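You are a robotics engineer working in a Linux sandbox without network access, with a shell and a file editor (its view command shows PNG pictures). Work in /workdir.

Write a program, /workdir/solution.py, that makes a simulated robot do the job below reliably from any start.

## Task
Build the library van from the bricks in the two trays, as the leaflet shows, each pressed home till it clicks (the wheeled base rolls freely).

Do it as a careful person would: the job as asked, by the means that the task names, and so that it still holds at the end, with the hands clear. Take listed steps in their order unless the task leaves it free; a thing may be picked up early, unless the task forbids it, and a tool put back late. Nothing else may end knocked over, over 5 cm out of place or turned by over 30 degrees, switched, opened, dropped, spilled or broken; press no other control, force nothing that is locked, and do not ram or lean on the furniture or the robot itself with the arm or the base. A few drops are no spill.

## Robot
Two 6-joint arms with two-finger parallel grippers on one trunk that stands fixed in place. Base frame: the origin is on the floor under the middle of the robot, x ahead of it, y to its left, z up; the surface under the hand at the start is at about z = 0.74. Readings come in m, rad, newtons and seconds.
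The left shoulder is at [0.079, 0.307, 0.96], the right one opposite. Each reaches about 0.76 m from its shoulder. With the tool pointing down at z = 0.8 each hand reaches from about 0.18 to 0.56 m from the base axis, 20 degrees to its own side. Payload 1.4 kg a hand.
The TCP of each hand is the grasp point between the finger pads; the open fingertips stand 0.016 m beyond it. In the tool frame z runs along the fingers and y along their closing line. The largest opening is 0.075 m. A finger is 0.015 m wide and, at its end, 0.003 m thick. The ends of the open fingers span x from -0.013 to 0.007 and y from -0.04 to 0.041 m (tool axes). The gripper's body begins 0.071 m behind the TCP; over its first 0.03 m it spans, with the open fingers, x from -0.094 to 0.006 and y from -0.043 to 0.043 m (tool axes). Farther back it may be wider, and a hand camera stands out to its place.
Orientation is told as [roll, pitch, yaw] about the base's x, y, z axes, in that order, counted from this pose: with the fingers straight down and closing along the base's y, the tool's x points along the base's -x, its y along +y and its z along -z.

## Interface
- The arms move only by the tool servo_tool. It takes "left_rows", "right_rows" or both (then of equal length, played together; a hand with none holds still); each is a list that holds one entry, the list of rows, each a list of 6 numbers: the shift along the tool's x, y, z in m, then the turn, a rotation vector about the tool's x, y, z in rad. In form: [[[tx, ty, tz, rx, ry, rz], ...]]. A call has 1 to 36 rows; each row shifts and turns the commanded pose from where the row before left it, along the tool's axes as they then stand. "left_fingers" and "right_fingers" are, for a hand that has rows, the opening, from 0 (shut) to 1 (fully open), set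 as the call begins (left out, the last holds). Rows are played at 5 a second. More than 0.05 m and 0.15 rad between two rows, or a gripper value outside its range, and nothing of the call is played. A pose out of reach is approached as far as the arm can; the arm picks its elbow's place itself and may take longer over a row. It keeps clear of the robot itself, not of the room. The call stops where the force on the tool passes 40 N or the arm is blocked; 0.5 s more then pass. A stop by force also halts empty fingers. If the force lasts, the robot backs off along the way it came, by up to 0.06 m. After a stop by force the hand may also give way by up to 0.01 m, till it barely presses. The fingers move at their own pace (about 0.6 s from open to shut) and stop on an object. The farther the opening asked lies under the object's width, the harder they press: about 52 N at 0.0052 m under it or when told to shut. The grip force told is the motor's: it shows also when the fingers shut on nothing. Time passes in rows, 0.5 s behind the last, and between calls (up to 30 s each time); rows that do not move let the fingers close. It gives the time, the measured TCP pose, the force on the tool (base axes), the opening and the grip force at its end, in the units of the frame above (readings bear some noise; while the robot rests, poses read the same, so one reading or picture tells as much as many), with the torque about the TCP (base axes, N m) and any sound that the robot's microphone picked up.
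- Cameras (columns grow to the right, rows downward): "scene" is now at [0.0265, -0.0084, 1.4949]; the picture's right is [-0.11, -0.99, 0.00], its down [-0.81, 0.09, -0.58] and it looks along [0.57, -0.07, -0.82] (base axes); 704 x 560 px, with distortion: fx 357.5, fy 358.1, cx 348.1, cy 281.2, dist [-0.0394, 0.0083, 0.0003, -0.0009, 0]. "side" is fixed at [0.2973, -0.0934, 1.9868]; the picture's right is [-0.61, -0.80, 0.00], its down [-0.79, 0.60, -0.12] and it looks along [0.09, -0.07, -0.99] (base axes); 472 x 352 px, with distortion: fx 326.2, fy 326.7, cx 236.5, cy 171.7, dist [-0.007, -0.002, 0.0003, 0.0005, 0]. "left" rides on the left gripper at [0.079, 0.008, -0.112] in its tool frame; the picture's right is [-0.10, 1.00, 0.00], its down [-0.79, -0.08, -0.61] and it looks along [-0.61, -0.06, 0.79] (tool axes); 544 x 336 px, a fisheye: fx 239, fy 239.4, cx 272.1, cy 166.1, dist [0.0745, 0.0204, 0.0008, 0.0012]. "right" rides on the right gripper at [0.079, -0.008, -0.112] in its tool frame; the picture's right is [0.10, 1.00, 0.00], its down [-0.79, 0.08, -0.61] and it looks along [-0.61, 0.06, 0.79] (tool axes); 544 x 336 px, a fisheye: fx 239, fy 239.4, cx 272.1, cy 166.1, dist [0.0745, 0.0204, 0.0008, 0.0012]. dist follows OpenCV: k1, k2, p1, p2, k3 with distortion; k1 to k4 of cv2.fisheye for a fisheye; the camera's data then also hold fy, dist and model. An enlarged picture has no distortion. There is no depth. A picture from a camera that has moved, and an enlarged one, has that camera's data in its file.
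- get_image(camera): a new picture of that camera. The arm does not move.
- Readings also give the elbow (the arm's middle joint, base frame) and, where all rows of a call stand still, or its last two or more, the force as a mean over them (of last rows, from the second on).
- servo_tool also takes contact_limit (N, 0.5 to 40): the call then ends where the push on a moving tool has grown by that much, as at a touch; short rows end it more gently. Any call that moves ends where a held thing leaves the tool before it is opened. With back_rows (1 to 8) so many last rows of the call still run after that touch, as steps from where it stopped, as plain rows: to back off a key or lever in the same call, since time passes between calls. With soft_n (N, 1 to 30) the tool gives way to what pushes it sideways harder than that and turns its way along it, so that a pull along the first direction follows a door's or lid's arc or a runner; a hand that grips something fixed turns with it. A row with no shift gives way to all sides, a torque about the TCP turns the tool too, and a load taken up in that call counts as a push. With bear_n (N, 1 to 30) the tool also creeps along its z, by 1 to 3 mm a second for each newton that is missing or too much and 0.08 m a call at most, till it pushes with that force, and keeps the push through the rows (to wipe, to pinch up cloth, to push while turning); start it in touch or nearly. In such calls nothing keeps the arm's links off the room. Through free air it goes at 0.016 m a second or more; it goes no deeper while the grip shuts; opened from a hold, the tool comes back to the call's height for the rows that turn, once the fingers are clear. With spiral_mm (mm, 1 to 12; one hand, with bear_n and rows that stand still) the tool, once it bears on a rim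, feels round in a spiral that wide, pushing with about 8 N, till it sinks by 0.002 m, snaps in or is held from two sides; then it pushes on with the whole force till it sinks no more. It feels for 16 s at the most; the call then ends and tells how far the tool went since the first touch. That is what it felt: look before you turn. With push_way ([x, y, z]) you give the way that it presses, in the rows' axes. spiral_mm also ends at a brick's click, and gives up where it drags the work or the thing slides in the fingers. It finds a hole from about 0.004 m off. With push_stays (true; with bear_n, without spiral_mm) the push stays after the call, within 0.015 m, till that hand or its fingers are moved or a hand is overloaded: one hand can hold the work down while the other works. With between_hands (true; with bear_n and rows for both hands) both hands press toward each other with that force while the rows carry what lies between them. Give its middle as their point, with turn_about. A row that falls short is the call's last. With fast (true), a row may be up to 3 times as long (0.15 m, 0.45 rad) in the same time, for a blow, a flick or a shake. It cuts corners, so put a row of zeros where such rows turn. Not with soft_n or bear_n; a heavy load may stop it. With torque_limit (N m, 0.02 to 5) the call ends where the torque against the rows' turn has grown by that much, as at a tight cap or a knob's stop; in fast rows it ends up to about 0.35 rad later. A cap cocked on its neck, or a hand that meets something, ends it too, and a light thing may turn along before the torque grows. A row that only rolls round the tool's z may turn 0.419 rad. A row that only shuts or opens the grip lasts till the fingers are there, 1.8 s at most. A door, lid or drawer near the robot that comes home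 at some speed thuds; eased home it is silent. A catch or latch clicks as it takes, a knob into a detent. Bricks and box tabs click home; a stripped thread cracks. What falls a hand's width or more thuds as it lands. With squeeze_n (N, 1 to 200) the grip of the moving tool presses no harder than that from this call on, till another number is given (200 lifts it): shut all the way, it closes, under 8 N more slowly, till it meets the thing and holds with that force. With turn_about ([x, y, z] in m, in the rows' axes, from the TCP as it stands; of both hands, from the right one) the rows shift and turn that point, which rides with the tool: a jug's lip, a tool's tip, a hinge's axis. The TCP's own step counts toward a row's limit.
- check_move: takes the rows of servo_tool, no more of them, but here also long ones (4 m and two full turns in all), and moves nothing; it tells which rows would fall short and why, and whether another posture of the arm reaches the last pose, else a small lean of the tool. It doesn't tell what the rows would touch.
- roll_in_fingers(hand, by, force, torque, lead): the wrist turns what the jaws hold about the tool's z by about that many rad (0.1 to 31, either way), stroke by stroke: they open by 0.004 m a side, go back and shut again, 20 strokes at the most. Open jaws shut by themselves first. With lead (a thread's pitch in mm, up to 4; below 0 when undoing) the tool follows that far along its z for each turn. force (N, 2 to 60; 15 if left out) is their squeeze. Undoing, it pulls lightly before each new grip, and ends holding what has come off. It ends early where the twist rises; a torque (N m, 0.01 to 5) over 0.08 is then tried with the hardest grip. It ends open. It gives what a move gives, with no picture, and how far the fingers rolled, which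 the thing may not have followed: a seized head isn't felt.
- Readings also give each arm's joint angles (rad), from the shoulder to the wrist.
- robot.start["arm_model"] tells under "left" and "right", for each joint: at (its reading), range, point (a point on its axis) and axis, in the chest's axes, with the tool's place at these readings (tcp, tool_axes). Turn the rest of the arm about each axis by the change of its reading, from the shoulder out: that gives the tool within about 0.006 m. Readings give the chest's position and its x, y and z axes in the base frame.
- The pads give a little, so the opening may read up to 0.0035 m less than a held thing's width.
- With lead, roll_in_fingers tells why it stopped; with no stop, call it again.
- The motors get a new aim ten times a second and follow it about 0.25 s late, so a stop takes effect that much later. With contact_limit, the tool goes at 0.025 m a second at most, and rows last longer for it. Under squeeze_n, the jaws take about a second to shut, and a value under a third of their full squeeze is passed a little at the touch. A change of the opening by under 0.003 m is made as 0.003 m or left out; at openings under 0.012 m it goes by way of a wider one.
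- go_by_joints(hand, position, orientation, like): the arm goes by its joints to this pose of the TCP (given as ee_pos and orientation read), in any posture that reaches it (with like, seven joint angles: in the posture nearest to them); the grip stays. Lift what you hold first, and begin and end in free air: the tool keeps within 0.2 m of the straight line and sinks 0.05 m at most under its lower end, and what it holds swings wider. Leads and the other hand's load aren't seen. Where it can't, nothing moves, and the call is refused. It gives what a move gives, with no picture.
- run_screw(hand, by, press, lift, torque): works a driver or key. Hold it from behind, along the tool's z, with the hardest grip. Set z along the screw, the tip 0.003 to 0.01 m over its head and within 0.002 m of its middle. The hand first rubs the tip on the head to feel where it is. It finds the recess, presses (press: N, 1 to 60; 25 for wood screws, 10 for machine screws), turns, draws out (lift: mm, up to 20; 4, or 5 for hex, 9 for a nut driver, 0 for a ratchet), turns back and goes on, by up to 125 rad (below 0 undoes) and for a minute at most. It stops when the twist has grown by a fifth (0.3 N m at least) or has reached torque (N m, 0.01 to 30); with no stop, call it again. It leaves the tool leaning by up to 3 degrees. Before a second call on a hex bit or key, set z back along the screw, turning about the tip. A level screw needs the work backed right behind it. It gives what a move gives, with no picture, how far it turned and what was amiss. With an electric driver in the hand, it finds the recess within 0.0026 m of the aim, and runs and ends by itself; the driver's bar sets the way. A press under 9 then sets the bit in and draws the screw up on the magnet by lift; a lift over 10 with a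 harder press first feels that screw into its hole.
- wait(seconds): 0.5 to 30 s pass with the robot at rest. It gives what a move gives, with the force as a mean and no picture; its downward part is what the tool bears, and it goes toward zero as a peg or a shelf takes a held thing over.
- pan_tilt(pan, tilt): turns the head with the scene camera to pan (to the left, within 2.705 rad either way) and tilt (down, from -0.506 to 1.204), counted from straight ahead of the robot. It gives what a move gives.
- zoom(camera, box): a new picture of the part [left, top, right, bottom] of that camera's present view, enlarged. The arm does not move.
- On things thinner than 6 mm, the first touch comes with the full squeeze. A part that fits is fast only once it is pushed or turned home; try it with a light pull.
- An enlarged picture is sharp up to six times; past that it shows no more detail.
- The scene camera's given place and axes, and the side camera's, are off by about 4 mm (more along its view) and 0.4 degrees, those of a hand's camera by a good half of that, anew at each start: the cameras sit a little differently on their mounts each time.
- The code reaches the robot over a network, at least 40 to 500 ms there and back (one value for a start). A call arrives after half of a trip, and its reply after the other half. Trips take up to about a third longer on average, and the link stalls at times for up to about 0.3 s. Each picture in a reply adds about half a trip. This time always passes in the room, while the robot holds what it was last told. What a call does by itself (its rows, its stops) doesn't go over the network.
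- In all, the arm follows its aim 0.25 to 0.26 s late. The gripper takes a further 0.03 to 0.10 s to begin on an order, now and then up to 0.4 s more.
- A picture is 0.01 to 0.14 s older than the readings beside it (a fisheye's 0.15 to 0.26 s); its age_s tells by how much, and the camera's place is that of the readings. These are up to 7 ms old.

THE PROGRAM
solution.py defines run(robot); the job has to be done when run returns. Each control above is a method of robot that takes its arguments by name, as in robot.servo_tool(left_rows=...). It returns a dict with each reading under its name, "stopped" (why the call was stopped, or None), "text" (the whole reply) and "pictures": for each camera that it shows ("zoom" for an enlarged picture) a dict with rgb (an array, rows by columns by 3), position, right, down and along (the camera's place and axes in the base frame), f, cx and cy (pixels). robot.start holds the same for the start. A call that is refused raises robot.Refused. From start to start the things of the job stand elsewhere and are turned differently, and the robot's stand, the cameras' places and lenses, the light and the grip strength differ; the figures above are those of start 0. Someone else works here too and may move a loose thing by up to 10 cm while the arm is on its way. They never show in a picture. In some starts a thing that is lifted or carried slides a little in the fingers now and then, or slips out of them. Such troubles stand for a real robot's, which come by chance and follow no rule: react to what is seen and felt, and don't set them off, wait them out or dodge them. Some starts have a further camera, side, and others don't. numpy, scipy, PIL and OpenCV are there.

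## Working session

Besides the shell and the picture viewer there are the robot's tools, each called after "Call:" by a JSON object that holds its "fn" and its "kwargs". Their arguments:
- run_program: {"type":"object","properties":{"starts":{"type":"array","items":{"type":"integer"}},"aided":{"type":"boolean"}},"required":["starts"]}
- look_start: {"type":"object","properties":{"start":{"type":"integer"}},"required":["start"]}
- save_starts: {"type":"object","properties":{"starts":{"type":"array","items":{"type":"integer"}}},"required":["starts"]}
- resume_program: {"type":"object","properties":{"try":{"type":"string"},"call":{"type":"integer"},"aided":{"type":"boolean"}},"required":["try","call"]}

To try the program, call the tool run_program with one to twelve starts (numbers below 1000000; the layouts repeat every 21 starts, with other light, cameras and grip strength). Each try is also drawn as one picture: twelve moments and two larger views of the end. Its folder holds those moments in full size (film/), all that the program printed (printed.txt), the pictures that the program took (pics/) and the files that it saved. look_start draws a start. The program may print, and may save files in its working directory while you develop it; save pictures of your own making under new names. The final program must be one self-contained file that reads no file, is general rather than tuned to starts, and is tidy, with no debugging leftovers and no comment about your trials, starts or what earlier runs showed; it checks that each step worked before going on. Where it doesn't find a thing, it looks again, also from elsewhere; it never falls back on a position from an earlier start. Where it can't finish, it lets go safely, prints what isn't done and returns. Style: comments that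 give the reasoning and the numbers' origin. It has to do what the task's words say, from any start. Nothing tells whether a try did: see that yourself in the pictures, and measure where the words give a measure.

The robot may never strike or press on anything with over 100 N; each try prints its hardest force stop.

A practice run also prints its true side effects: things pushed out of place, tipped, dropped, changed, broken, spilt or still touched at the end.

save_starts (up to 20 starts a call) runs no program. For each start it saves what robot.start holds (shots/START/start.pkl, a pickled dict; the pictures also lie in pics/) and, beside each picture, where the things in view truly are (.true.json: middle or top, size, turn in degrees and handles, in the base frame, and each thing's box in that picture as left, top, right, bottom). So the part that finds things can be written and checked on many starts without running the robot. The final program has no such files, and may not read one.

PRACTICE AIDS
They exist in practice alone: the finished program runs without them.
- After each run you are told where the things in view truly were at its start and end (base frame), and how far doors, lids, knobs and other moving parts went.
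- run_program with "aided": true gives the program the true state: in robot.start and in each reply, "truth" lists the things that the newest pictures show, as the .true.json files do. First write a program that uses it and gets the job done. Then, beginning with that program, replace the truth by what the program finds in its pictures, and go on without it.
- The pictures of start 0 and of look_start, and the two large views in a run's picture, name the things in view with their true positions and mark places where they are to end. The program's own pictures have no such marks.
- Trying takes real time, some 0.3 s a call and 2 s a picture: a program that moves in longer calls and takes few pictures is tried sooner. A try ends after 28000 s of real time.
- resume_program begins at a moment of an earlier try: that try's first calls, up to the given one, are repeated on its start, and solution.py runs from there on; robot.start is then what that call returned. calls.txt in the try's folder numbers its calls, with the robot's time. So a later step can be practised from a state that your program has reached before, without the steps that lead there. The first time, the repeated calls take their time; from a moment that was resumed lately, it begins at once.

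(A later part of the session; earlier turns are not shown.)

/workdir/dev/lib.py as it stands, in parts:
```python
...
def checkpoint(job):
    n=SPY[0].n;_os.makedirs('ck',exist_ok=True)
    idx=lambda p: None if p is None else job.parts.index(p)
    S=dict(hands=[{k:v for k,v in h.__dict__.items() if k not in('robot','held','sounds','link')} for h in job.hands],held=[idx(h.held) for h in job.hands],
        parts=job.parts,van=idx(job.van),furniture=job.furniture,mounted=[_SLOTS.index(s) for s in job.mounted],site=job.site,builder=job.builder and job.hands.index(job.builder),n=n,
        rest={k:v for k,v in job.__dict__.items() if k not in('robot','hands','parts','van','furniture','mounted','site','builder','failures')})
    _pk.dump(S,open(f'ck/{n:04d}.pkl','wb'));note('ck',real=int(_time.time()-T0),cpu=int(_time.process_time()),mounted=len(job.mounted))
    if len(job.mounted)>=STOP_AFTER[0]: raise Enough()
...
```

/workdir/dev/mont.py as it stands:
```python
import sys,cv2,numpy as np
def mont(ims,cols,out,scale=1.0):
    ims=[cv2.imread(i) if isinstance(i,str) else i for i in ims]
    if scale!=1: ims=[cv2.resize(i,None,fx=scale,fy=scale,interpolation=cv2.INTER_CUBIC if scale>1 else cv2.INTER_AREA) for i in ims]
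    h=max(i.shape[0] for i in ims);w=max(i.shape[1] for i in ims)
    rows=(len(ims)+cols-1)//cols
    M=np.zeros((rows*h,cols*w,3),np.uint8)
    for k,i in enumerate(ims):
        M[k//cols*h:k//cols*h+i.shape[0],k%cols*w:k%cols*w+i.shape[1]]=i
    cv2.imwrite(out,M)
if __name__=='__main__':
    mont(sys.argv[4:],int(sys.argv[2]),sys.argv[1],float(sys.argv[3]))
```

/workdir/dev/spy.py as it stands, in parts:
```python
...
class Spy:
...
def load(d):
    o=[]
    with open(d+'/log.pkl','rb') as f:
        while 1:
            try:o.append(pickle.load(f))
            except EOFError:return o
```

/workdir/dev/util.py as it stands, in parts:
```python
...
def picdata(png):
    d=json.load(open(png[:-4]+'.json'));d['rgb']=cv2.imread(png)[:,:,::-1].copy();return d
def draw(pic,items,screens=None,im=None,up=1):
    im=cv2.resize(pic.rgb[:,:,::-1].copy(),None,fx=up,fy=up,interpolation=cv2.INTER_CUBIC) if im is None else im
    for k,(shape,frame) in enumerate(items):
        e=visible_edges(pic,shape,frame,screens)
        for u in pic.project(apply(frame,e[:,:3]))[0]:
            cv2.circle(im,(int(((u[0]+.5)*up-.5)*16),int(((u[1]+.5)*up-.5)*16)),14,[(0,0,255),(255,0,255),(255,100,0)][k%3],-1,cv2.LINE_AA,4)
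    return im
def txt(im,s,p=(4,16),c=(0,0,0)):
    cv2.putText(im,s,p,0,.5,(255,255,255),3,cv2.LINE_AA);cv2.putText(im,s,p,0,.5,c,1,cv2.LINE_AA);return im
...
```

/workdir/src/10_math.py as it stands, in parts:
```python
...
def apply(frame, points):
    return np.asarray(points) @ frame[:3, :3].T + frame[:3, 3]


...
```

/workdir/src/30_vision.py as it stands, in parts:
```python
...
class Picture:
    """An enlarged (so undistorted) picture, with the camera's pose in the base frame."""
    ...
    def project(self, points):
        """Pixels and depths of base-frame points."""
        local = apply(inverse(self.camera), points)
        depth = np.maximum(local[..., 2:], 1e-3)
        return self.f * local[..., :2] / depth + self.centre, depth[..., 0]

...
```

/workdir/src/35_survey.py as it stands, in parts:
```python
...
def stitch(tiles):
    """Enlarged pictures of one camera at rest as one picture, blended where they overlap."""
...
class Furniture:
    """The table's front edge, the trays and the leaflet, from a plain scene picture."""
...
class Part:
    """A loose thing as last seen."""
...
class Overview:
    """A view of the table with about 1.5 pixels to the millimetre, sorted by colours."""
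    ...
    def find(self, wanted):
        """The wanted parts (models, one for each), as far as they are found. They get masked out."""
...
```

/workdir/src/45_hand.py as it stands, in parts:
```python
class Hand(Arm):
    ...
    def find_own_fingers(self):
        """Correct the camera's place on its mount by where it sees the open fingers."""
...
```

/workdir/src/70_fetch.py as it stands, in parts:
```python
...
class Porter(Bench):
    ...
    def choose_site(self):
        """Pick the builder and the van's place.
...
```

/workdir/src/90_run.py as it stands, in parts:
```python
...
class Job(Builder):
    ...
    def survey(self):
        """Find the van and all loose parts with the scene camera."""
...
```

```bash
cd /workdir; for f in s2.py t6.py t7.py spy.py gox.py ed.py pr.py util.py; do echo "--- $f"; cat dev/$f; done; ls runs; ls runs/027_start3 | head -30
```

```text
--- s2.py
import sys,time,pickle,collections; sys.path.insert(0,'/workdir/dev')
from util import *
W=[Part(s.colour,s.kind) for st in LEAFLET for s in st]
ims=[]
for d in sys.argv[1:]:
    t=time.time();s=int(d.split('start')[1])%21
    fu=Furniture(picdata(sorted(glob.glob(f'{d}/pics/*_scene.png'))[1]))
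    Z=[picdata(f) for f in sorted(glob.glob(f'{d}/pics/*_zoom.png'))[:8]]
    pic=Picture(stitch(Z));O=Overview(pic,fu)
    P=O.find([Part('black','base')]);P+=O.find(W)
    c=collections.Counter(map(str,P));w=collections.Counter(map(str,W));w['black base']=1
    th={}
    for f in glob.glob(f'shots/{s}/pics/*.true.json'):
        for t_ in json.load(open(f))['things']: th[(t_['name'],tuple(t_['centre']))]=t_
    e=np.array([min((p.middle-t['centre'] for p in P),key=np.linalg.norm) for t in th.values()])*1e3
    print(d,'%.1fs'%(time.time()-t),'missing',dict(w-c),' '.join('%s%s:%.2f/%d'%(p.colour[0],p.kind[0]+p.kind[-3::2],p.score,p.evidence) for p in P if p.colour in('white','black') or p.evidence<25),'err',e.mean(0).round(1),abs(e-e.mean(0)).max(0).round(1))
    im=draw(pic,[(p.shape,p.frame) for p in P])
    for T,h in fu.trays: cv2.polylines(im,[pic.project(apply(T,[(a*h[0],b*h[1],TRAY_RIM_TOP) for a,b in((1,1),(1,-1),(-1,-1),(-1,1))]))[0].astype(np.int32)],True,(255,0,0))
    cv2.polylines(im,[pic.project(np.c_[fu.leaflet,[.74,.74]])[0].astype(np.int32),pic.project(np.array([(fu.front,y,.74) for y in(-.5,.5)]))[0].astype(np.int32)],False,(255,0,0),2)
    ims.append(im[150:1000,150:2350])
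mont(ims,2,'dev/m1.png',.45 if len(ims)>2 else .8)
--- t6.py
from t2 import *
d='/workdir/runs/027_start3'
L=load(d);fs=sorted([f for f in os.listdir(d+'/pics') if f.endswith('zoom.png')],key=lambda f:int(f.split('_')[0]))
ns=[i for i,x in enumerate(L) if x[0]=='zoom'];print(len(fs),len(ns))
Z=[]
for n,f in list(zip(ns,fs[-len(ns):]))[-8:]:
    z=dict(L[n][2]['pictures']['zoom']);z['rgb']=cv2.imread(f'{d}/pics/{f}')[:,:,::-1].copy();Z.append(z)
S=pickle.load(open(d+'/ck/1326.pkl','rb'));fu=S['furniture']
P=Picture(stitch(Z));O=Overview(P,fu)
x,y,_=cv2.split(P.on_level(np.dstack(np.meshgrid(*(np.arange(n, dtype=np.float32) for n in P.size))),TABLE))
grey=table_grey(P.smooth[O.open & (x > 0.32) & (x < 0.66) & (np.abs(y) < 0.45)][::50]);print(grey)
h,s,v=hue_saturation_value(P.smooth,grey)
c=np.s_[705:745:3,1070:1102:3]
print(h[c].round());print(s[c].round(2));print(O.colours['orange'][700:750,1065:1105].sum(),O.open[725,1085])
sc=P.scale_at(P.on_level((1085,725),TABLE));print(sc,110*(MM*sc)**2)
for p in O.candidates([Part('orange','round 1x1')]): print(p.middle,p.evidence,p.score)
for p in matches_near(P,O.colours['orange'],[Part('orange','round 1x1')],np.array((1085,725)),.03,fu): print(p.middle,p.evidence,p.score)
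--- t7.py
from lib import *
import pickle,json,glob,os,time
os.chdir('/workdir')
KIND={'two-by-four brick':'brick 2x4','two-by-four sloped brick':'slope 2x4','one-by-two brick':'brick 1x2','one-by-two window frame':'window 1x2','one-by-four window frame':'window 1x4','two-by-four building plate':'plate 2x4','wheeled base':'base'}
def things(s):
    th={}
    for f in glob.glob(f'shots/{s}/pics/*.true.json'):
        for t in json.load(open(f))['things']: th[(t['name'],tuple(t['centre']))]=t
    return list(th.values())
if __name__=='__main__':
    pass
class R: pass
def job_for(s):
    r=R();r.start=pickle.load(open(f'shots/{s}/start.pkl','rb'));j=Job(r)
    d=dict(r.start['pictures']['scene']);j.furniture=Furniture(d)
    for t in things(s):
        c,k=t['name'].split(' ',1);k=KIND[k]
        p=Part(c,k);F=flat(*t['centre'],t['yaw']*DEG)@shift(*-p.shape.middle);p.frame=j.furniture.settled(p.shape,F);j.parts.append(p)
        if k=='base': j.van=p
    return j
if __name__=='__main__':
  for s in range(20):
    j=job_for(s)
    for p in j.parts:
        W=j.some_ways(p,j.obstacles(p,loose=False))
        c=min([w[0] for w in W],default=99)
        if c>2.6:
            h=min(j.hands,key=lambda h:h.link.reach(p.middle));v=p.middle-h.link.points[0]
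            print(s,p,p.middle,'reach %.3f'%h.link.reach(p.middle),'yaw to radial %d'%(wrap(yaw_of(p.frame)-math.atan2(v[1],v[0]))/DEG),'cost %.1f'%c,len(W),'tray' if p.frame[2,3]>.743 else '')
--- spy.py
"""dev only: logs every call and reply"""
import pickle,time,numpy as np
class Spy:
    def __init__(s,robot):
        s._r=robot;s.start=robot.start;s.Refused=robot.Refused;s.log=[];s._f=open('log.pkl','ab');s.n=0
        s._put(('start',{},s._strip(robot.start)))
    def _strip(s,r):
        o={k:v for k,v in r.items() if k!='pictures'}
        o['pictures']={c:{k:v for k,v in p.items() if k!='rgb'} for c,p in r.get('pictures',{}).items()}
        return o
    def _put(s,x): pickle.dump(x,s._f);s._f.flush()
    def note(s,tag,**k): s._put(('note',tag,k))
    def __getattr__(s,name):
        f=getattr(s._r,name)
        def g(**k):
            s.n+=1
            r=f(**k);s.last=r;s._put((name,k,s._strip(r)));return r
        return g
def load(d):
    o=[]
    with open(d+'/log.pkl','rb') as f:
        while 1:
            try:o.append(pickle.load(f))
            except EOFError:return o
--- gox.py
import sys
# usage: gox.py module try call
m,t,c=sys.argv[1:4]
open('/workdir/solution.py','w').write(f'''import os;os.environ["OMP_NUM_THREADS"]=os.environ["OPENBLAS_NUM_THREADS"]="1"
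import sys; sys.path.insert(0,'/workdir/dev')
from lib import *
from spy import Spy
import {m}
def run(robot):
    cv2.setNumThreads(1)
    robot=Spy(robot);SPY[0]=robot
    {m}.go(restore(robot,'/workdir/runs/{t}/ck/{int(c):04d}.pkl',{t.split('start')[1]}))
''')
--- ed.py
def sub(p,*pairs):
    p='/workdir/src/'+p;s=open(p).read()
    for a,b in zip(pairs[::2],pairs[1::2]):
        assert s.count(a)==1,(p,a,s.count(a))
        s=s.replace(a,b)
    open(p,'w').write(s)
def between(p,start,end,new):
    p='/workdir/src/'+p;s=open(p).read()
    assert s.count(start)==1,(p,start,s.count(start))
    i=s.index(start);j=len(s) if end is None else s.index(end,i+1)
    open(p,'w').write(s[:i]+new+s[j:])
--- pr.py
import sys,re
for d in sys.argv[1:]:
    print('==',d);row=''
    for l in open(d+'/notes.txt'):
        w=l.split();n=w[0];t=w[1]
        if t=='MOUNT':
            if row: print(row)
            row='%s %s:'%(n,l.split('slot=')[1].strip().replace('brick ','').replace(' at ',''));pressed=False
        elif t=='press': row+=' %.0fN'%float(l.split()[-1].strip(']'));pressed=True
        elif t=='measure' and row and pressed:
            v=re.search(r'seen=\[([^]]*)\]',l)[1].split();row+='(%s %s %s)'%tuple(v[:3]);pressed=False
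        elif t=='HEARD': row+=' *'+l.split('what=')[1].strip().replace('click','C').replace('pop','POP').replace(', ','')
        elif t=='MISSED': row+=' MISS'
        elif t=='SEATED': row+=' |'+n
        elif t=='FINISH': row+=' F'+('' if l.split('slot=')[1].split(' at')[0].replace('brick ','') in row.split(':')[0] else '['+l.split('slot=')[1].split(' at')[0]+']')
        elif t=='LATCHED': row+=' ='+l.split('left=')[1].strip()
        elif t in('TROUBLE','STOPPED'): row+='\n   !! '+l.strip()[:130]
        if t not in('press','HEARD','measure'): pressed=False
    print(row)
--- util.py
import glob,json,os
from lib import *
import lib
from spy import load
from mont import mont
def picdata(png):
    d=json.load(open(png[:-4]+'.json'));d['rgb']=cv2.imread(png)[:,:,::-1].copy();return d
def draw(pic,items,screens=None,im=None,up=1):
    im=cv2.resize(pic.rgb[:,:,::-1].copy(),None,fx=up,fy=up,interpolation=cv2.INTER_CUBIC) if im is None else im
    for k,(shape,frame) in enumerate(items):
        e=visible_edges(pic,shape,frame,screens)
        for u in pic.project(apply(frame,e[:,:3]))[0]:
            cv2.circle(im,(int(((u[0]+.5)*up-.5)*16),int(((u[1]+.5)*up-.5)*16)),14,[(0,0,255),(255,0,255),(255,100,0)][k%3],-1,cv2.LINE_AA,4)
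    return im
def txt(im,s,p=(4,16),c=(0,0,0)):
    cv2.putText(im,s,p,0,.5,(255,255,255),3,cv2.LINE_AA);cv2.putText(im,s,p,0,.5,c,1,cv2.LINE_AA);return im
def ts(T): 
    t=twist_of(T);return np.r_[t[:3]*1e3,t[3:]/DEG].round(2)
002_start0
003_start0
004_start1
004_start4
005_start0
005_start1
005_start3
005_start5
005_start6
005_start8
006_start0
007_start0
007_start5
007_start7
008_start5
009_start5
010_start13
010_start9
011_start9
012_start9
013_start9
014_start9
015_start9
016_start9
017_start9
018_start0
019_start0
019_start21
020_start0
021_start0
022_start1
023_start1
023_start2
023_start3
023_start5
024_start3
025_start3
025_start7
026_start3
027_start3
calls.txt
ck
film
film.png
fits
keep.pkl
log.pkl
notes.txt
pics
printed.txt
solution.py
```

```bash
cd /workdir; for d in runs/005_* runs/010_* runs/023_* runs/025_*; do echo $d $(ls $d/pics | head -16 | tr '\n' ' '); done | cut -c1-260; sed -n 1,8p runs/025_start7/calls.txt | cut -c1-200
```

```text
runs/005_start0 000_left.json 000_left.png 000_right.json 000_right.png 000_scene.json 000_scene.png 000_side.json 000_side.png 004_scene.json 004_scene.png 005_zoom.json 005_zoom.png 006_zoom.json 006_zoom.png 007_zoom.json 007_zoom.png
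runs/005_start1 000_left.json 000_left.png 000_right.json 000_right.png 000_scene.json 000_scene.png 000_side.json 000_side.png 003_scene.json 003_scene.png 004_zoom.json 004_zoom.png 005_zoom.json 005_zoom.png 006_zoom.json 006_zoom.png
runs/005_start3 000_left.json 000_left.png 000_right.json 000_right.png 000_scene.json 000_scene.png 000_side.json 000_side.png 004_scene.json 004_scene.png 005_zoom.json 005_zoom.png 006_zoom.json 006_zoom.png 007_zoom.json 007_zoom.png
runs/005_start5 000_left.json 000_left.png 000_right.json 000_right.png 000_scene.json 000_scene.png 000_side.json 000_side.png 004_scene.json 004_scene.png 005_zoom.json 005_zoom.png 006_zoom.json 006_zoom.png 007_zoom.json 007_zoom.png
runs/005_start6 000_left.json 000_left.png 000_right.json 000_right.png 000_scene.json 000_scene.png 000_side.json 000_side.png 004_scene.json 004_scene.png 005_zoom.json 005_zoom.png 006_zoom.json 006_zoom.png 007_zoom.json 007_zoom.png
runs/005_start8 000_left.json 000_left.png 000_right.json 000_right.png 000_scene.json 000_scene.png 000_side.json 000_side.png 004_scene.json 004_scene.png 005_zoom.json 005_zoom.png 006_zoom.json 006_zoom.png 007_zoom.json 007_zoom.png
runs/010_start13 000_left.json 000_left.png 000_right.json 000_right.png 000_scene.json 000_scene.png 000_side.json 000_side.png 005_scene.json 005_scene.png 006_zoom.json 006_zoom.png 007_zoom.json 007_zoom.png 010_zoom.json 010_zoom.png
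runs/010_start9 000_left.json 000_left.png 000_right.json 000_right.png 000_scene.json 000_scene.png 000_side.json 000_side.png 005_scene.json 005_scene.png 006_zoom.json 006_zoom.png 007_zoom.json 007_zoom.png 010_zoom.json 010_zoom.png
runs/023_start1 000_left.json 000_left.png 000_right.json 000_right.png 000_scene.json 000_scene.png 000_side.json 000_side.png 005_scene.json 005_scene.png 006_zoom.json 006_zoom.png 007_zoom.json 007_zoom.png 008_zoom.json 008_zoom.png
runs/023_start2 000_left.json 000_left.png 000_right.json 000_right.png 000_scene.json 000_scene.png 000_side.json 000_side.png 005_scene.json 005_scene.png 006_zoom.json 006_zoom.png 007_zoom.json 007_zoom.png 008_zoom.json 008_zoom.png
runs/023_start3 000_left.json 000_left.png 000_right.json 000_right.png 000_scene.json 000_scene.png 000_side.json 000_side.png 005_scene.json 005_scene.png 006_zoom.json 006_zoom.png 007_zoom.json 007_zoom.png 008_zoom.json 008_zoom.png
runs/023_start5 000_left.json 000_left.png 000_right.json 000_right.png 000_scene.json 000_scene.png 000_side.json 000_side.png 005_scene.json 005_scene.png 006_zoom.json 006_zoom.png 007_zoom.json 007_zoom.png 008_zoom.json 008_zoom.png
runs/025_start3 000_left.json 000_left.png 000_right.json 000_right.png 000_scene.json 000_scene.png 000_side.json 000_side.png 005_scene.json 005_scene.png 006_zoom.json 006_zoom.png 007_zoom.json 007_zoom.png 008_zoom.json 008_zoom.png
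runs/025_start7 000_left.json 000_left.png 000_right.json 000_right.png 000_scene.json 000_scene.png 000_side.json 000_side.png 005_scene.json 005_scene.png 006_zoom.json 006_zoom.png 007_zoom.json 007_zoom.png 008_zoom.json 008_zoom.png
1 2.4 s servo_tool
2 5.2 s servo_tool
3 6.3 s pan_tilt
4 6.4 s get_image
5 6.7 s zoom
6 6.9 s zoom
7 7.0 s zoom
8 7.1 s zoom
```

```bash
cd /workdir; cat > dev/s2.py <<'EOF'
import sys,time,pickle,collections; sys.path.insert(0,'/workdir/dev')
from util import *
W=[Part(s.colour,s.kind) for st in LEAFLET for s in st]
ims=[]
for d in sys.argv[1:]:
    t=time.time();s=int(d.split('start')[1])%21
    fu=Furniture(picdata(sorted(glob.glob(f'{d}/pics/*_scene.png'))[1]))
    Z=[picdata(f) for f in sorted(glob.glob(f'{d}/pics/*_zoom.png'),key=lambda f:int(f.split('/')[-1].split('_')[0]))[:8]]
    pic=Picture(stitch(Z));O=Overview(pic,fu)
    P=O.find([Part('black','base')]);P+=O.find(W)
    c=collections.Counter(map(str,P));w=collections.Counter(map(str,W));w['black base']=1
    th={}
    for f in glob.glob(f'shots/{s}/pics/*.true.json'):
        for t_ in json.load(open(f))['things']: th[(t_['name'],tuple(t_['centre']))]=t_
    e=np.array([min((p.middle-t['centre'] for p in P),key=np.linalg.norm) for t in th.values()] or [np.zeros(3)])*1e3
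    print(d[5:],'%.0fs'%(time.time()-t),'missing',dict(w-c),'lying',[str(p) for p in P if p.rest],' '.join('%s%s:%.2f/%d'%(p.colour[0],p.kind[0]+p.kind[-3::2],p.score,p.evidence) for p in P if p.colour in('white','black') or p.evidence<20),'err',e.mean(0).round(1),abs(e-e.mean(0)).max(0).round(1),flush=True)
    im=draw(pic,[(p.shape,p.frame) for p in P])
    for T,h in fu.trays: cv2.polylines(im,[pic.project(apply(T,[(a*h[0],b*h[1],TRAY_RIM_TOP) for a,b in((1,1),(1,-1),(-1,-1),(-1,1))]))[0].astype(np.int32)],True,(255,0,0))
    if fu.leaflet is not None: cv2.polylines(im,[pic.project(np.c_[fu.leaflet,[.74,.74]])[0].astype(np.int32)],False,(255,0,0),2)
    cv2.polylines(im,[pic.project(np.array([(fu.front,y,.74) for y in(-.5,.5)]))[0].astype(np.int32)],False,(255,0,0),2)
    ims.append(txt(im[150:1000,150:2350].copy(),d))
    os.makedirs('dev/surveys',exist_ok=True)
    for p in P: p.shape=None
    pickle.dump((fu,P),open(f'dev/surveys/{d.split("start")[1]}.pkl','wb'))
mont(ims,2,'dev/m1.png',.45 if len(ims)>2 else .8)
EOF
export OMP_NUM_THREADS=1 OPENBLAS_NUM_THREADS=1
(python dev/s2.py runs/005_start{0,1,3,5,6,8} > /tmp/a.txt 2>&1 &) ; python dev/s2.py runs/023_start{1,2,3,5} runs/025_start7 runs/019_start21 > /tmp/b.txt 2>&1; sleep 5; cat /tmp/a.txt /tmp/b.txt
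```

```text
005_start0 14s missing {} lying [] bbae:0.48/492 wp34:0.50/192 ww14:0.60/176 ww14:0.42/89 ww12:0.50/77 ww12:0.39/52 err [-1.5  4.1 -0. ] [1.7 1.4 0.4]
005_start1 12s missing {} lying [] bbae:0.46/478 wp34:0.49/184 ww14:0.51/126 ww14:0.44/98 ww12:0.51/77 ww12:0.44/62 err [1.9 0.2 0. ] [1.4 2.3 0.4]
005_start3 11s missing {} lying [] bbae:0.34/253 or11:0.40/19 wp34:0.39/120 ww14:0.37/69 ww14:0.37/68 ww12:0.43/58 ww12:0.38/45 err [-2.5 -0.6 -0.1] [2.3 5.2 0.5]
005_start5 11s missing {} lying [] bbae:0.34/251 wp34:0.43/151 ww14:0.44/97 ww14:0.36/63 ww12:0.41/53 ww12:0.38/46 err [ 2.1  1.9 -0. ] [1.2 2.7 0.4]
023_start1 11s missing {} lying [] bbae:0.46/471 wp34:0.47/172 ww14:0.52/132 ww14:0.43/94 ww12:0.50/75 ww12:0.43/61 err [1.8 0.2 0. ] [1.4 2.4 0.4]
023_start2 11s missing {} lying [] bbae:0.47/476 or11:0.36/14 wp34:0.43/147 ww14:0.46/114 ww14:0.43/94 ww12:0.45/63 ww12:0.43/57 err [ 9.8 -2.9 -0. ] [2.1 1.6 0.4]
023_start3 11s missing {} lying [] bbae:0.35/257 or11:0.40/19 wp34:0.38/114 ww14:0.37/69 ww14:0.36/66 ww12:0.43/59 ww12:0.38/45 err [-2.5 -0.7 -0.1] [2.3 5.3 0.5]
023_start5 11s missing {} lying [] bbae:0.34/254 wp34:0.43/150 ww14:0.44/98 ww14:0.34/59 ww12:0.39/49 ww12:0.39/48 err [ 2.2  1.9 -0. ] [1.2 2.7 0.4]
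025_start7 10s missing {} lying [] bbae:0.44/422 wp34:0.44/150 ww14:0.45/110 ww14:0.43/94 ww12:0.49/77 ww12:0.41/54 err [ 0.2 -3.3 -0. ] [0.9 1.7 0.4]
Traceback (most recent call last):
  File "/workdir/dev/s2.py", line 7, in <module>
    fu=Furniture(picdata(sorted(glob.glob(f'{d}/pics/*_scene.png'))[1]))
                         ~~~~~~~~~~~~~~~~~~~~~~~~~~~~~~~~~~~~~~~~~~^^^
IndexError: list index out of range
```

```bash
cd /workdir; cat /tmp/a.txt | tail -2; cat > solution.py <<'EOF'
import os;os.environ["OMP_NUM_THREADS"]=os.environ["OPENBLAS_NUM_THREADS"]="1"
import sys; sys.path.insert(0,'/workdir/dev')
from lib import *
from spy import Spy
def run(robot):
    cv2.setNumThreads(1)
    robot=Spy(robot);SPY[0]=robot
    job=Job(robot);job.survey()
    for h in job.hands: h.find_own_fingers()
    job.choose_site()
    checkpoint(job)
EOF
```

```text
005_start6 13s missing {} lying [] bbae:0.35/264 ww14:0.52/134 wp34:0.41/133 ww14:0.48/116 ww12:0.50/76 ww12:0.48/70 err [12.5  6.7  0.1] [3.7 6.8 0.9]
005_start8 11s missing {} lying [] bbae:0.40/369 wp34:0.43/146 ww14:0.47/109 ww14:0.43/101 ww12:0.46/67 ww12:0.40/51 err [ 0.1  1.5 -0. ] [1.3 1.3 0.4]
```

Call:
{"fn": "run_program", "kwargs": {"starts": [25,31,32,33,35,36,37,38,39,40]}}

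```text
start 25: the program ran to its end; ended at 31 s after 14 calls; force stops 0; side effects: none; picture: runs/028_start25/film.png
truly, at the start (base frame, m): black wheeled base middle [0.548, -0.062, 0.758], turned 174.0 degrees; teal two-by-four brick middle [0.602, -0.461, 0.758], turned 32.0 degrees; teal two-by-four brick middle [0.564, -0.173, 0.752], turned 98.0 degrees; teal two-by-four brick middle [0.288, 0.106, 0.752], turned -153.0 degrees; teal two-by-four sloped brick middle [0.295, -0.425, 0.752], turned -170.0 degrees; red one-by-two brick middle [0.543, 0.444, 0.752], turned -97.0 degrees; yellow one-by-two brick middle [0.609, 0.309, 0.758], turned 178.0 degrees; blue one-by-two brick middle [0.502, 0.18, 0.758], turned -134.0 degrees; green one-by-two brick middle [0.418, -0.148, 0.752], turned -51.0 degrees; purple one-by-two brick middle [0.452, -0.441, 0.758], turned -59.0 degrees; orange one-by-two brick middle [0.635, 0.272, 0.758], turned -83.0 degrees; white one-by-two window frame middle [0.499, -0.182, 0.761], turned 59.0 degrees; white one-by-two window frame middle [0.261, -0.309, 0.761], turned 30.0 degrees; white one-by-four window frame middle [0.573, -0.334, 0.767], turned -8.0 degrees; white one-by-four window frame middle [0.605, -0.286, 0.767], turned -162.0 degrees; teal two-by-four building plate middle [0.367, 0.475, 0.745], turned 154.0 degrees
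truly, at the end (base frame, m): black wheeled base middle [0.548, -0.062, 0.758], turned 174.0 degrees; teal two-by-four brick middle [0.602, -0.461, 0.758], turned 32.0 degrees; teal two-by-four brick middle [0.564, -0.173, 0.752], turned 98.0 degrees; teal two-by-four brick middle [0.288, 0.106, 0.752], turned -153.0 degrees; teal two-by-four sloped brick middle [0.295, -0.425, 0.752], turned -170.0 degrees; red one-by-two brick middle [0.543, 0.444, 0.752], turned -97.0 degrees; yellow one-by-two brick middle [0.609, 0.309, 0.758], turned 178.0 degrees; blue one-by-two brick middle [0.502, 0.18, 0.758], turned -134.0 degrees; green one-by-two brick middle [0.418, -0.148, 0.752], turned -51.0 degrees; purple one-by-two brick middle [0.452, -0.441, 0.758], turned -59.0 degrees; orange one-by-two brick middle [0.635, 0.272, 0.758], turned -83.0 degrees; white one-by-two window frame middle [0.499, -0.182, 0.761], turned 59.0 degrees; white one-by-two window frame middle [0.261, -0.309, 0.761], turned 30.0 degrees; white one-by-four window frame middle [0.573, -0.334, 0.767], turned -8.0 degrees; white one-by-four window frame middle [0.605, -0.286, 0.767], turned -162.0 degrees; teal two-by-four building plate middle [0.367, 0.475, 0.745], turned 154.0 degrees

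start 31: the program ran to its end; ended at 10 s after 14 calls; force stops 0; side effects: none; picture: runs/028_start31/film.png
truly, at the start (base frame, m): black wheeled base middle [0.525, 0.053, 0.758], turned 10.0 degrees; teal two-by-four brick middle [0.582, -0.355, 0.758], turned -175.0 degrees; teal two-by-four brick middle [0.5, -0.435, 0.752], turned -113.0 degrees; teal two-by-four brick middle [0.367, -0.011, 0.752], turned 83.0 degrees; teal two-by-four sloped brick middle [0.655, 0.004, 0.752], turned 10.0 degrees; red one-by-two brick middle [0.37, 0.539, 0.752], turned 9.0 degrees; yellow one-by-two brick middle [0.542, 0.278, 0.758], turned 175.0 degrees; blue one-by-two brick middle [0.631, 0.441, 0.758], turned 74.0 degrees; green one-by-two brick middle [0.391, -0.465, 0.752], turned -125.0 degrees; purple one-by-two brick middle [0.654, -0.066, 0.752], turned 169.0 degrees; orange one-by-two brick middle [0.324, 0.469, 0.752], turned -77.0 degrees; white one-by-two window frame middle [0.548, -0.312, 0.767], turned 179.0 degrees; white one-by-two window frame middle [0.449, -0.236, 0.767], turned -2.0 degrees; white one-by-four window frame middle [0.453, -0.188, 0.767], turned -9.0 degrees; white one-by-four window frame middle [0.507, -0.051, 0.761], turned 175.0 degrees; teal two-by-four building plate middle [0.464, 0.573, 0.745], turned 29.0 degrees
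truly, at the end (base frame, m): black wheeled base middle [0.525, 0.053, 0.758], turned 10.0 degrees; teal two-by-four brick middle [0.582, -0.355, 0.758], turned -175.0 degrees; teal two-by-four brick middle [0.5, -0.435, 0.752], turned -113.0 degrees; teal two-by-four brick middle [0.367, -0.011, 0.752], turned 83.0 degrees; teal two-by-four sloped brick middle [0.655, 0.004, 0.752], turned 10.0 degrees; red one-by-two brick middle [0.37, 0.539, 0.752], turned 9.0 degrees; yellow one-by-two brick middle [0.542, 0.278, 0.758], turned 175.0 degrees; blue one-by-two brick middle [0.631, 0.441, 0.758], turned 74.0 degrees; green one-by-two brick middle [0.391, -0.465, 0.752], turned -125.0 degrees; purple one-by-two brick middle [0.654, -0.066, 0.752], turned 169.0 degrees; orange one-by-two brick middle [0.324, 0.469, 0.752], turned -77.0 degrees; white one-by-two window frame middle [0.548, -0.312, 0.767], turned 179.0 degrees; white one-by-two window frame middle [0.449, -0.236, 0.767], turned -2.0 degrees; white one-by-four window frame middle [0.453, -0.188, 0.767], turned -9.0 degrees; white one-by-four window frame middle [0.507, -0.051, 0.761], turned 175.0 degrees; teal two-by-four building plate middle [0.464, 0.573, 0.745], turned 29.0 degrees

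start 32: the program ran to its end; ended at 11 s after 14 calls; force stops 0; side effects: none; picture: runs/028_start32/film.png
truly, at the start (base frame, m): black wheeled base middle [0.58, -0.123, 0.758], turned 158.0 degrees; teal two-by-four brick middle [0.59, -0.433, 0.758], turned 141.0 degrees; teal two-by-four brick middle [0.509, -0.321, 0.758], turned -96.0 degrees; teal two-by-four brick middle [0.412, -0.028, 0.752], turned 114.0 degrees; teal two-by-four sloped brick middle [0.595, -0.323, 0.758], turned -113.0 degrees; red one-by-two brick middle [0.532, 0.284, 0.758], turned 103.0 degrees; yellow one-by-two brick middle [0.332, -0.069, 0.752], turned 155.0 degrees; blue one-by-two brick middle [0.427, 0.376, 0.752], turned -152.0 degrees; green one-by-two brick middle [0.546, -0.507, 0.758], turned 1.0 degrees; purple one-by-two brick middle [0.393, -0.203, 0.752], turned -160.0 degrees; orange one-by-two brick middle [0.288, 0.05, 0.752], turned 169.0 degrees; white one-by-two window frame middle [0.396, -0.144, 0.761], turned -30.0 degrees; white one-by-two window frame middle [0.301, -0.576, 0.761], turned -140.0 degrees; white one-by-four window frame middle [0.464, -0.199, 0.761], turned -82.0 degrees; white one-by-four window frame middle [0.485, -0.449, 0.767], turned 146.0 degrees; teal two-by-four building plate middle [0.554, 0.159, 0.751], turned 24.0 degrees
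truly, at the end (base frame, m): black wheeled base middle [0.58, -0.123, 0.758], turned 158.0 degrees; teal two-by-four brick middle [0.59, -0.433, 0.758], turned 141.0 degrees; teal two-by-four brick middle [0.509, -0.321, 0.758], turned -96.0 degrees; teal two-by-four brick middle [0.412, -0.028, 0.752], turned 114.0 degrees; teal two-by-four sloped brick middle [0.595, -0.323, 0.758], turned -113.0 degrees; red one-by-two brick middle [0.532, 0.284, 0.758], turned 103.0 degrees; yellow one-by-two brick middle [0.332, -0.069, 0.752], turned 155.0 degrees; blue one-by-two brick middle [0.427, 0.376, 0.752], turned -152.0 degrees; green one-by-two brick middle [0.546, -0.507, 0.758], turned 1.0 degrees; purple one-by-two brick middle [0.393, -0.203, 0.752], turned -160.0 degrees; orange one-by-two brick middle [0.288, 0.05, 0.752], turned 169.0 degrees; white one-by-two window frame middle [0.396, -0.144, 0.761], turned -30.0 degrees; white one-by-two window frame middle [0.301, -0.576, 0.761], turned -140.0 degrees; white one-by-four window frame middle [0.464, -0.199, 0.761], turned -82.0 degrees; white one-by-four window frame middle [0.485, -0.449, 0.767], turned 146.0 degrees; teal two-by-four building plate middle [0.554, 0.159, 0.751], turned 24.0 degrees

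start 33: the program ran to its end; ended at 30 s after 14 calls; force stops 0; side effects: none; picture: runs/028_start33/film.png
truly, at the start (base frame, m): black wheeled base middle [0.615, -0.06, 0.758], turned -74.0 degrees; teal two-by-four brick middle [0.47, -0.367, 0.758], turned -84.0 degrees; teal two-by-four brick middle [0.413, -0.126, 0.752], turned -147.0 degrees; teal two-by-four brick middle [0.334, 0.051, 0.752], turned -50.0 degrees; teal two-by-four sloped brick middle [0.37, -0.043, 0.752], turned -32.0 degrees; red one-by-two brick middle [0.456, 0.003, 0.752], turned -114.0 degrees; yellow one-by-two brick middle [0.421, 0.109, 0.758], turned 98.0 degrees; blue one-by-two brick middle [0.656, 0.096, 0.758], turned 176.0 degrees; green one-by-two brick middle [0.338, -0.338, 0.752], turned -48.0 degrees; purple one-by-two brick middle [0.628, -0.404, 0.758], turned -70.0 degrees; orange one-by-two brick middle [0.441, 0.412, 0.752], turned -121.0 degrees; white one-by-two window frame middle [0.336, -0.463, 0.761], turned 103.0 degrees; white one-by-two window frame middle [0.448, -0.464, 0.767], turned 150.0 degrees; white one-by-four window frame middle [0.475, -0.185, 0.761], turned -89.0 degrees; white one-by-four window frame middle [0.596, -0.305, 0.767], turned -119.0 degrees; teal two-by-four building plate middle [0.627, 0.223, 0.751], turned -94.0 degrees
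truly, at the end (base frame, m): black wheeled base middle [0.615, -0.06, 0.758], turned -74.0 degrees; teal two-by-four brick middle [0.47, -0.367, 0.758], turned -84.0 degrees; teal two-by-four brick middle [0.413, -0.126, 0.752], turned -147.0 degrees; teal two-by-four brick middle [0.334, 0.051, 0.752], turned -50.0 degrees; teal two-by-four sloped brick middle [0.37, -0.043, 0.752], turned -32.0 degrees; red one-by-two brick middle [0.456, 0.003, 0.752], turned -114.0 degrees; yellow one-by-two brick middle [0.421, 0.109, 0.758], turned 98.0 degrees; blue one-by-two brick middle [0.656, 0.096, 0.758], turned 176.0 degrees; green one-by-two brick middle [0.338, -0.338, 0.752], turned -48.0 degrees; purple one-by-two brick middle [0.628, -0.404, 0.758], turned -70.0 degrees; orange one-by-two brick middle [0.441, 0.412, 0.752], turned -121.0 degrees; white one-by-two window frame middle [0.336, -0.463, 0.761], turned 103.0 degrees; white one-by-two window frame middle [0.448, -0.464, 0.767], turned 150.0 degrees; white one-by-four window frame middle [0.475, -0.185, 0.761], turned -89.0 degrees; white one-by-four window frame middle [0.596, -0.305, 0.767], turned -119.0 degrees; teal two-by-four building plate middle [0.627, 0.223, 0.751], turned -94.0 degrees

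start 35: the program ran to its end; ended at 14 s after 14 calls; force stops 0; side effects: none; picture: runs/028_start35/film.png
truly, at the start (base frame, m): black wheeled base middle [0.559, -0.065, 0.758], turned 93.0 degrees; teal two-by-four brick middle [0.398, -0.483, 0.758], turned 147.0 degrees; teal two-by-four brick middle [0.57, -0.313, 0.758], turned -178.0 degrees; teal two-by-four brick middle [0.325, 0.238, 0.752], turned 179.0 degrees; teal two-by-four sloped brick middle [0.457, -0.137, 0.752], turned -84.0 degrees; red one-by-two brick middle [0.41, 0.254, 0.758], turned -5.0 degrees; yellow one-by-two brick middle [0.614, 0.26, 0.758], turned -12.0 degrees; blue one-by-two brick middle [0.572, 0.297, 0.758], turned -77.0 degrees; green one-by-two brick middle [0.374, -0.143, 0.752], turned 99.0 degrees; purple one-by-two brick middle [0.594, -0.413, 0.758], turned 58.0 degrees; orange one-by-two brick middle [0.341, 0.374, 0.752], turned 141.0 degrees; white one-by-two window frame middle [0.473, -0.2, 0.761], turned -165.0 degrees; white one-by-two window frame middle [0.445, -0.594, 0.761], turned 166.0 degrees; white one-by-four window frame middle [0.527, -0.403, 0.767], turned -132.0 degrees; white one-by-four window frame middle [0.313, -0.412, 0.761], turned 81.0 degrees; teal two-by-four building plate middle [0.567, 0.111, 0.751], turned -127.0 degrees
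truly, at the end (base frame, m): black wheeled base middle [0.559, -0.065, 0.758], turned 93.0 degrees; teal two-by-four brick middle [0.398, -0.483, 0.758], turned 147.0 degrees; teal two-by-four brick middle [0.57, -0.313, 0.758], turned -178.0 degrees; teal two-by-four brick middle [0.325, 0.238, 0.752], turned 179.0 degrees; teal two-by-four sloped brick middle [0.457, -0.137, 0.752], turned -84.0 degrees; red one-by-two brick middle [0.41, 0.254, 0.758], turned -5.0 degrees; yellow one-by-two brick middle [0.614, 0.26, 0.758], turned -12.0 degrees; blue one-by-two brick middle [0.572, 0.297, 0.758], turned -77.0 degrees; green one-by-two brick middle [0.374, -0.143, 0.752], turned 99.0 degrees; purple one-by-two brick middle [0.594, -0.413, 0.758], turned 58.0 degrees; orange one-by-two brick middle [0.341, 0.374, 0.752], turned 141.0 degrees; white one-by-two window frame middle [0.473, -0.2, 0.761], turned -165.0 degrees; white one-by-two window frame middle [0.445, -0.594, 0.761], turned 166.0 degrees; white one-by-four window frame middle [0.527, -0.403, 0.767], turned -132.0 degrees; white one-by-four window frame middle [0.313, -0.412, 0.761], turned 81.0 degrees; teal two-by-four building plate middle [0.567, 0.111, 0.751], turned -127.0 degrees

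start 36: the program ran to its end; ended at 12 s after 14 calls; force stops 0; side effects: none; picture: runs/028_start36/film.png
truly, at the start (base frame, m): black wheeled base middle [0.501, -0.014, 0.758], turned 97.0 degrees; teal two-by-four brick middle [0.554, -0.399, 0.758], turned -80.0 degrees; teal two-by-four brick middle [0.458, -0.516, 0.752], turned -46.0 degrees; teal two-by-four brick middle [0.385, -0.017, 0.752], turned 161.0 degrees; teal two-by-four sloped brick middle [0.29, 0.009, 0.752], turned 41.0 degrees; red one-by-two brick middle [0.413, 0.537, 0.752], turned 32.0 degrees; yellow one-by-two brick middle [0.539, 0.334, 0.758], turned -73.0 degrees; blue one-by-two brick middle [0.429, 0.236, 0.758], turned 133.0 degrees; green one-by-two brick middle [0.346, -0.084, 0.752], turned 67.0 degrees; purple one-by-two brick middle [0.556, -0.303, 0.758], turned -98.0 degrees; orange one-by-two brick middle [0.29, 0.181, 0.752], turned -5.0 degrees; white one-by-two window frame middle [0.442, -0.263, 0.767], turned -164.0 degrees; white one-by-two window frame middle [0.41, -0.091, 0.761], turned -106.0 degrees; white one-by-four window frame middle [0.406, -0.406, 0.767], turned -42.0 degrees; white one-by-four window frame middle [0.481, -0.376, 0.767], turned 98.0 degrees; teal two-by-four building plate middle [0.571, 0.468, 0.745], turned -8.0 degrees
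truly, at the end (base frame, m): black wheeled base middle [0.501, -0.014, 0.758], turned 97.0 degrees; teal two-by-four brick middle [0.554, -0.399, 0.758], turned -80.0 degrees; teal two-by-four brick middle [0.458, -0.516, 0.752], turned -46.0 degrees; teal two-by-four brick middle [0.385, -0.017, 0.752], turned 161.0 degrees; teal two-by-four sloped brick middle [0.29, 0.009, 0.752], turned 41.0 degrees; red one-by-two brick middle [0.413, 0.537, 0.752], turned 32.0 degrees; yellow one-by-two brick middle [0.539, 0.334, 0.758], turned -73.0 degrees; blue one-by-two brick middle [0.429, 0.236, 0.758], turned 133.0 degrees; green one-by-two brick middle [0.346, -0.084, 0.752], turned 67.0 degrees; purple one-by-two brick middle [0.556, -0.303, 0.758], turned -98.0 degrees; orange one-by-two brick middle [0.29, 0.181, 0.752], turned -5.0 degrees; white one-by-two window frame middle [0.442, -0.263, 0.767], turned -164.0 degrees; white one-by-two window frame middle [0.41, -0.091, 0.761], turned -106.0 degrees; white one-by-four window frame middle [0.406, -0.406, 0.767], turned -42.0 degrees; white one-by-four window frame middle [0.481, -0.376, 0.767], turned 98.0 degrees; teal two-by-four building plate middle [0.571, 0.468, 0.745], turned -8.0 degrees

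start 37: the program ran to its end; ended at 8 s after 14 calls; force stops 0; side effects: none; picture: runs/028_start37/film.png
truly, at the start (base frame, m): black wheeled base middle [0.534, -0.041, 0.758], turned 73.0 degrees; teal two-by-four brick middle [0.604, -0.231, 0.752], turned 96.0 degrees; teal two-by-four brick middle [0.444, -0.198, 0.752], turned 51.0 degrees; teal two-by-four brick middle [0.453, 0.207, 0.758], turned 64.0 degrees; teal two-by-four sloped brick middle [0.664, -0.168, 0.752], turned -172.0 degrees; red one-by-two brick middle [0.659, 0.029, 0.752], turned 22.0 degrees; yellow one-by-two brick middle [0.403, 0.125, 0.758], turned 164.0 degrees; blue one-by-two brick middle [0.635, 0.195, 0.758], turned -94.0 degrees; green one-by-two brick middle [0.539, -0.519, 0.758], turned 91.0 degrees; purple one-by-two brick middle [0.359, -0.108, 0.752], turned -73.0 degrees; orange one-by-two brick middle [0.491, 0.429, 0.752], turned 44.0 degrees; white one-by-two window frame middle [0.411, -0.518, 0.767], turned -171.0 degrees; white one-by-two window frame middle [0.646, -0.387, 0.767], turned 82.0 degrees; white one-by-four window frame middle [0.521, -0.18, 0.761], turned -148.0 degrees; white one-by-four window frame middle [0.342, -0.207, 0.761], turned 172.0 degrees; teal two-by-four building plate middle [0.316, 0.139, 0.745], turned 81.0 degrees
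truly, at the end (base frame, m): black wheeled base middle [0.534, -0.041, 0.758], turned 73.0 degrees; teal two-by-four brick middle [0.604, -0.231, 0.752], turned 96.0 degrees; teal two-by-four brick middle [0.444, -0.198, 0.752], turned 51.0 degrees; teal two-by-four brick middle [0.453, 0.207, 0.758], turned 64.0 degrees; teal two-by-four sloped brick middle [0.664, -0.168, 0.752], turned -172.0 degrees; red one-by-two brick middle [0.659, 0.029, 0.752], turned 22.0 degrees; yellow one-by-two brick middle [0.403, 0.125, 0.758], turned 164.0 degrees; blue one-by-two brick middle [0.635, 0.195, 0.758], turned -94.0 degrees; green one-by-two brick middle [0.539, -0.519, 0.758], turned 91.0 degrees; purple one-by-two brick middle [0.359, -0.108, 0.752], turned -73.0 degrees; orange one-by-two brick middle [0.491, 0.429, 0.752], turned 44.0 degrees; white one-by-two window frame middle [0.411, -0.518, 0.767], turned -171.0 degrees; white one-by-two window frame middle [0.646, -0.387, 0.767], turned 82.0 degrees; white one-by-four window frame middle [0.521, -0.18, 0.761], turned -148.0 degrees; white one-by-four window frame middle [0.342, -0.207, 0.761], turned 172.0 degrees; teal two-by-four building plate middle [0.316, 0.139, 0.745], turned 81.0 degrees

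start 38: the program did not end by itself; ended at 10 s after 12 calls; force stops 0; side effects: none; picture: runs/028_start38/film.png
truly, at the start (base frame, m): black wheeled base middle [0.456, 0.005, 0.758], turned -3.0 degrees; teal two-by-four brick middle [0.503, -0.228, 0.758], turned 6.0 degrees; teal two-by-four brick middle [0.581, -0.481, 0.752], turned -29.0 degrees; teal two-by-four brick middle [0.424, 0.101, 0.752], turned -8.0 degrees; teal two-by-four sloped brick middle [0.343, -0.093, 0.752], turned 106.0 degrees; red one-by-two brick middle [0.452, 0.208, 0.758], turned -121.0 degrees; yellow one-by-two brick middle [0.284, 0.349, 0.752], turned -91.0 degrees; blue one-by-two brick middle [0.343, 0.36, 0.758], turned 78.0 degrees; green one-by-two brick middle [0.263, -0.306, 0.752], turned -52.0 degrees; purple one-by-two brick middle [0.517, -0.118, 0.752], turned 53.0 degrees; orange one-by-two brick middle [0.283, 0.247, 0.752], turned -56.0 degrees; white one-by-two window frame middle [0.456, -0.519, 0.761], turned 107.0 degrees; white one-by-two window frame middle [0.566, -0.293, 0.767], turned 4.0 degrees; white one-by-four window frame middle [0.275, -0.221, 0.761], turned 159.0 degrees; white one-by-four window frame middle [0.323, 0.091, 0.761], turned -72.0 degrees; teal two-by-four building plate middle [0.569, 0.391, 0.751], turned -53.0 degrees
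truly, at the end (base frame, m): black wheeled base middle [0.456, 0.005, 0.758], turned -3.0 degrees; teal two-by-four brick middle [0.503, -0.228, 0.758], turned 6.0 degrees; teal two-by-four brick middle [0.581, -0.481, 0.752], turned -29.0 degrees; teal two-by-four brick middle [0.424, 0.101, 0.752], turned -8.0 degrees; teal two-by-four sloped brick middle [0.343, -0.093, 0.752], turned 106.0 degrees; red one-by-two brick middle [0.452, 0.208, 0.758], turned -121.0 degrees; yellow one-by-two brick middle [0.284, 0.349, 0.752], turned -91.0 degrees; blue one-by-two brick middle [0.343, 0.36, 0.758], turned 78.0 degrees; green one-by-two brick middle [0.263, -0.306, 0.752], turned -52.0 degrees; purple one-by-two brick middle [0.517, -0.118, 0.752], turned 53.0 degrees; orange one-by-two brick middle [0.283, 0.247, 0.752], turned -56.0 degrees; white one-by-two window frame middle [0.456, -0.519, 0.761], turned 107.0 degrees; white one-by-two window frame middle [0.566, -0.293, 0.767], turned 4.0 degrees; white one-by-four window frame middle [0.275, -0.221, 0.761], turned 159.0 degrees; white one-by-four window frame middle [0.323, 0.091, 0.761], turned -72.0 degrees; teal two-by-four building plate middle [0.569, 0.391, 0.751], turned -53.0 degrees

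start 39: the program ran to its end; ended at 10 s after 14 calls; force stops 0; side effects: none; picture: runs/028_start39/film.png
truly, at the start (base frame, m): black wheeled base middle [0.504, 0.009, 0.758], turned -73.0 degrees; teal two-by-four brick middle [0.477, -0.391, 0.758], turned -175.0 degrees; teal two-by-four brick middle [0.373, -0.088, 0.752], turned -139.0 degrees; teal two-by-four brick middle [0.4, 0.046, 0.752], turned -68.0 degrees; teal two-by-four sloped brick middle [0.285, -0.014, 0.752], turned -99.0 degrees; red one-by-two brick middle [0.619, 0.04, 0.752], turned 91.0 degrees; yellow one-by-two brick middle [0.333, 0.365, 0.758], turned -56.0 degrees; blue one-by-two brick middle [0.377, 0.155, 0.752], turned -127.0 degrees; green one-by-two brick middle [0.555, -0.336, 0.758], turned -135.0 degrees; purple one-by-two brick middle [0.425, -0.264, 0.758], turned -150.0 degrees; orange one-by-two brick middle [0.368, 0.255, 0.758], turned 17.0 degrees; white one-by-two window frame middle [0.656, -0.01, 0.761], turned 64.0 degrees; white one-by-two window frame middle [0.548, -0.4, 0.767], turned 87.0 degrees; white one-by-four window frame middle [0.565, -0.207, 0.767], turned -6.0 degrees; white one-by-four window frame middle [0.379, -0.03, 0.761], turned -1.0 degrees; teal two-by-four building plate middle [0.646, 0.542, 0.745], turned 147.0 degrees
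truly, at the end (base frame, m): black wheeled base middle [0.504, 0.009, 0.758], turned -73.0 degrees; teal two-by-four brick middle [0.477, -0.391, 0.758], turned -175.0 degrees; teal two-by-four brick middle [0.373, -0.088, 0.752], turned -139.0 degrees; teal two-by-four brick middle [0.4, 0.046, 0.752], turned -68.0 degrees; teal two-by-four sloped brick middle [0.285, -0.014, 0.752], turned -99.0 degrees; red one-by-two brick middle [0.619, 0.04, 0.752], turned 91.0 degrees; yellow one-by-two brick middle [0.333, 0.365, 0.758], turned -56.0 degrees; blue one-by-two brick middle [0.377, 0.155, 0.752], turned -127.0 degrees; green one-by-two brick middle [0.555, -0.336, 0.758], turned -135.0 degrees; purple one-by-two brick middle [0.425, -0.264, 0.758], turned -150.0 degrees; orange one-by-two brick middle [0.368, 0.255, 0.758], turned 17.0 degrees; white one-by-two window frame middle [0.656, -0.01, 0.761], turned 64.0 degrees; white one-by-two window frame middle [0.548, -0.4, 0.767], turned 87.0 degrees; white one-by-four window frame middle [0.565, -0.207, 0.767], turned -6.0 degrees; white one-by-four window frame middle [0.379, -0.03, 0.761], turned -1.0 degrees; teal two-by-four building plate middle [0.646, 0.542, 0.745], turned 147.0 degrees

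start 40: the program ran to its end; ended at 10 s after 14 calls; force stops 0; side effects: none; picture: runs/028_start40/film.png
truly, at the start (base frame, m): black wheeled base middle [0.55, -0.121, 0.758], turned -151.0 degrees; teal two-by-four brick middle [0.445, -0.599, 0.752], turned -154.0 degrees; teal two-by-four brick middle [0.363, -0.159, 0.752], turned -97.0 degrees; teal two-by-four brick middle [0.643, 0.401, 0.752], turned 25.0 degrees; teal two-by-four sloped brick middle [0.496, -0.387, 0.758], turned -163.0 degrees; red one-by-two brick middle [0.28, -0.001, 0.752], turned 160.0 degrees; yellow one-by-two brick middle [0.431, 0.157, 0.758], turned -107.0 degrees; blue one-by-two brick middle [0.574, 0.287, 0.758], turned 58.0 degrees; green one-by-two brick middle [0.571, -0.401, 0.758], turned -67.0 degrees; purple one-by-two brick middle [0.572, -0.334, 0.758], turned -126.0 degrees; orange one-by-two brick middle [0.433, 0.088, 0.758], turned -8.0 degrees; white one-by-two window frame middle [0.334, -0.523, 0.767], turned 171.0 degrees; white one-by-two window frame middle [0.407, -0.414, 0.767], turned 136.0 degrees; white one-by-four window frame middle [0.454, -0.23, 0.761], turned 24.0 degrees; white one-by-four window frame middle [0.294, -0.203, 0.761], turned 56.0 degrees; teal two-by-four building plate middle [0.556, 0.184, 0.751], turned 122.0 degrees
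truly, at the end (base frame, m): black wheeled base middle [0.55, -0.121, 0.758], turned -151.0 degrees; teal two-by-four brick middle [0.445, -0.599, 0.752], turned -154.0 degrees; teal two-by-four brick middle [0.363, -0.159, 0.752], turned -97.0 degrees; teal two-by-four brick middle [0.643, 0.401, 0.752], turned 25.0 degrees; teal two-by-four sloped brick middle [0.496, -0.387, 0.758], turned -163.0 degrees; red one-by-two brick middle [0.28, -0.001, 0.752], turned 160.0 degrees; yellow one-by-two brick middle [0.431, 0.157, 0.758], turned -107.0 degrees; blue one-by-two brick middle [0.574, 0.287, 0.758], turned 58.0 degrees; green one-by-two brick middle [0.571, -0.401, 0.758], turned -67.0 degrees; purple one-by-two brick middle [0.572, -0.334, 0.758], turned -126.0 degrees; orange one-by-two brick middle [0.433, 0.088, 0.758], turned -8.0 degrees; white one-by-two window frame middle [0.334, -0.523, 0.767], turned 171.0 degrees; white one-by-two window frame middle [0.407, -0.414, 0.767], turned 136.0 degrees; white one-by-four window frame middle [0.454, -0.23, 0.761], turned 24.0 degrees; white one-by-four window frame middle [0.294, -0.203, 0.761], turned 56.0 degrees; teal two-by-four building plate middle [0.556, 0.184, 0.751], turned 122.0 degrees
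```

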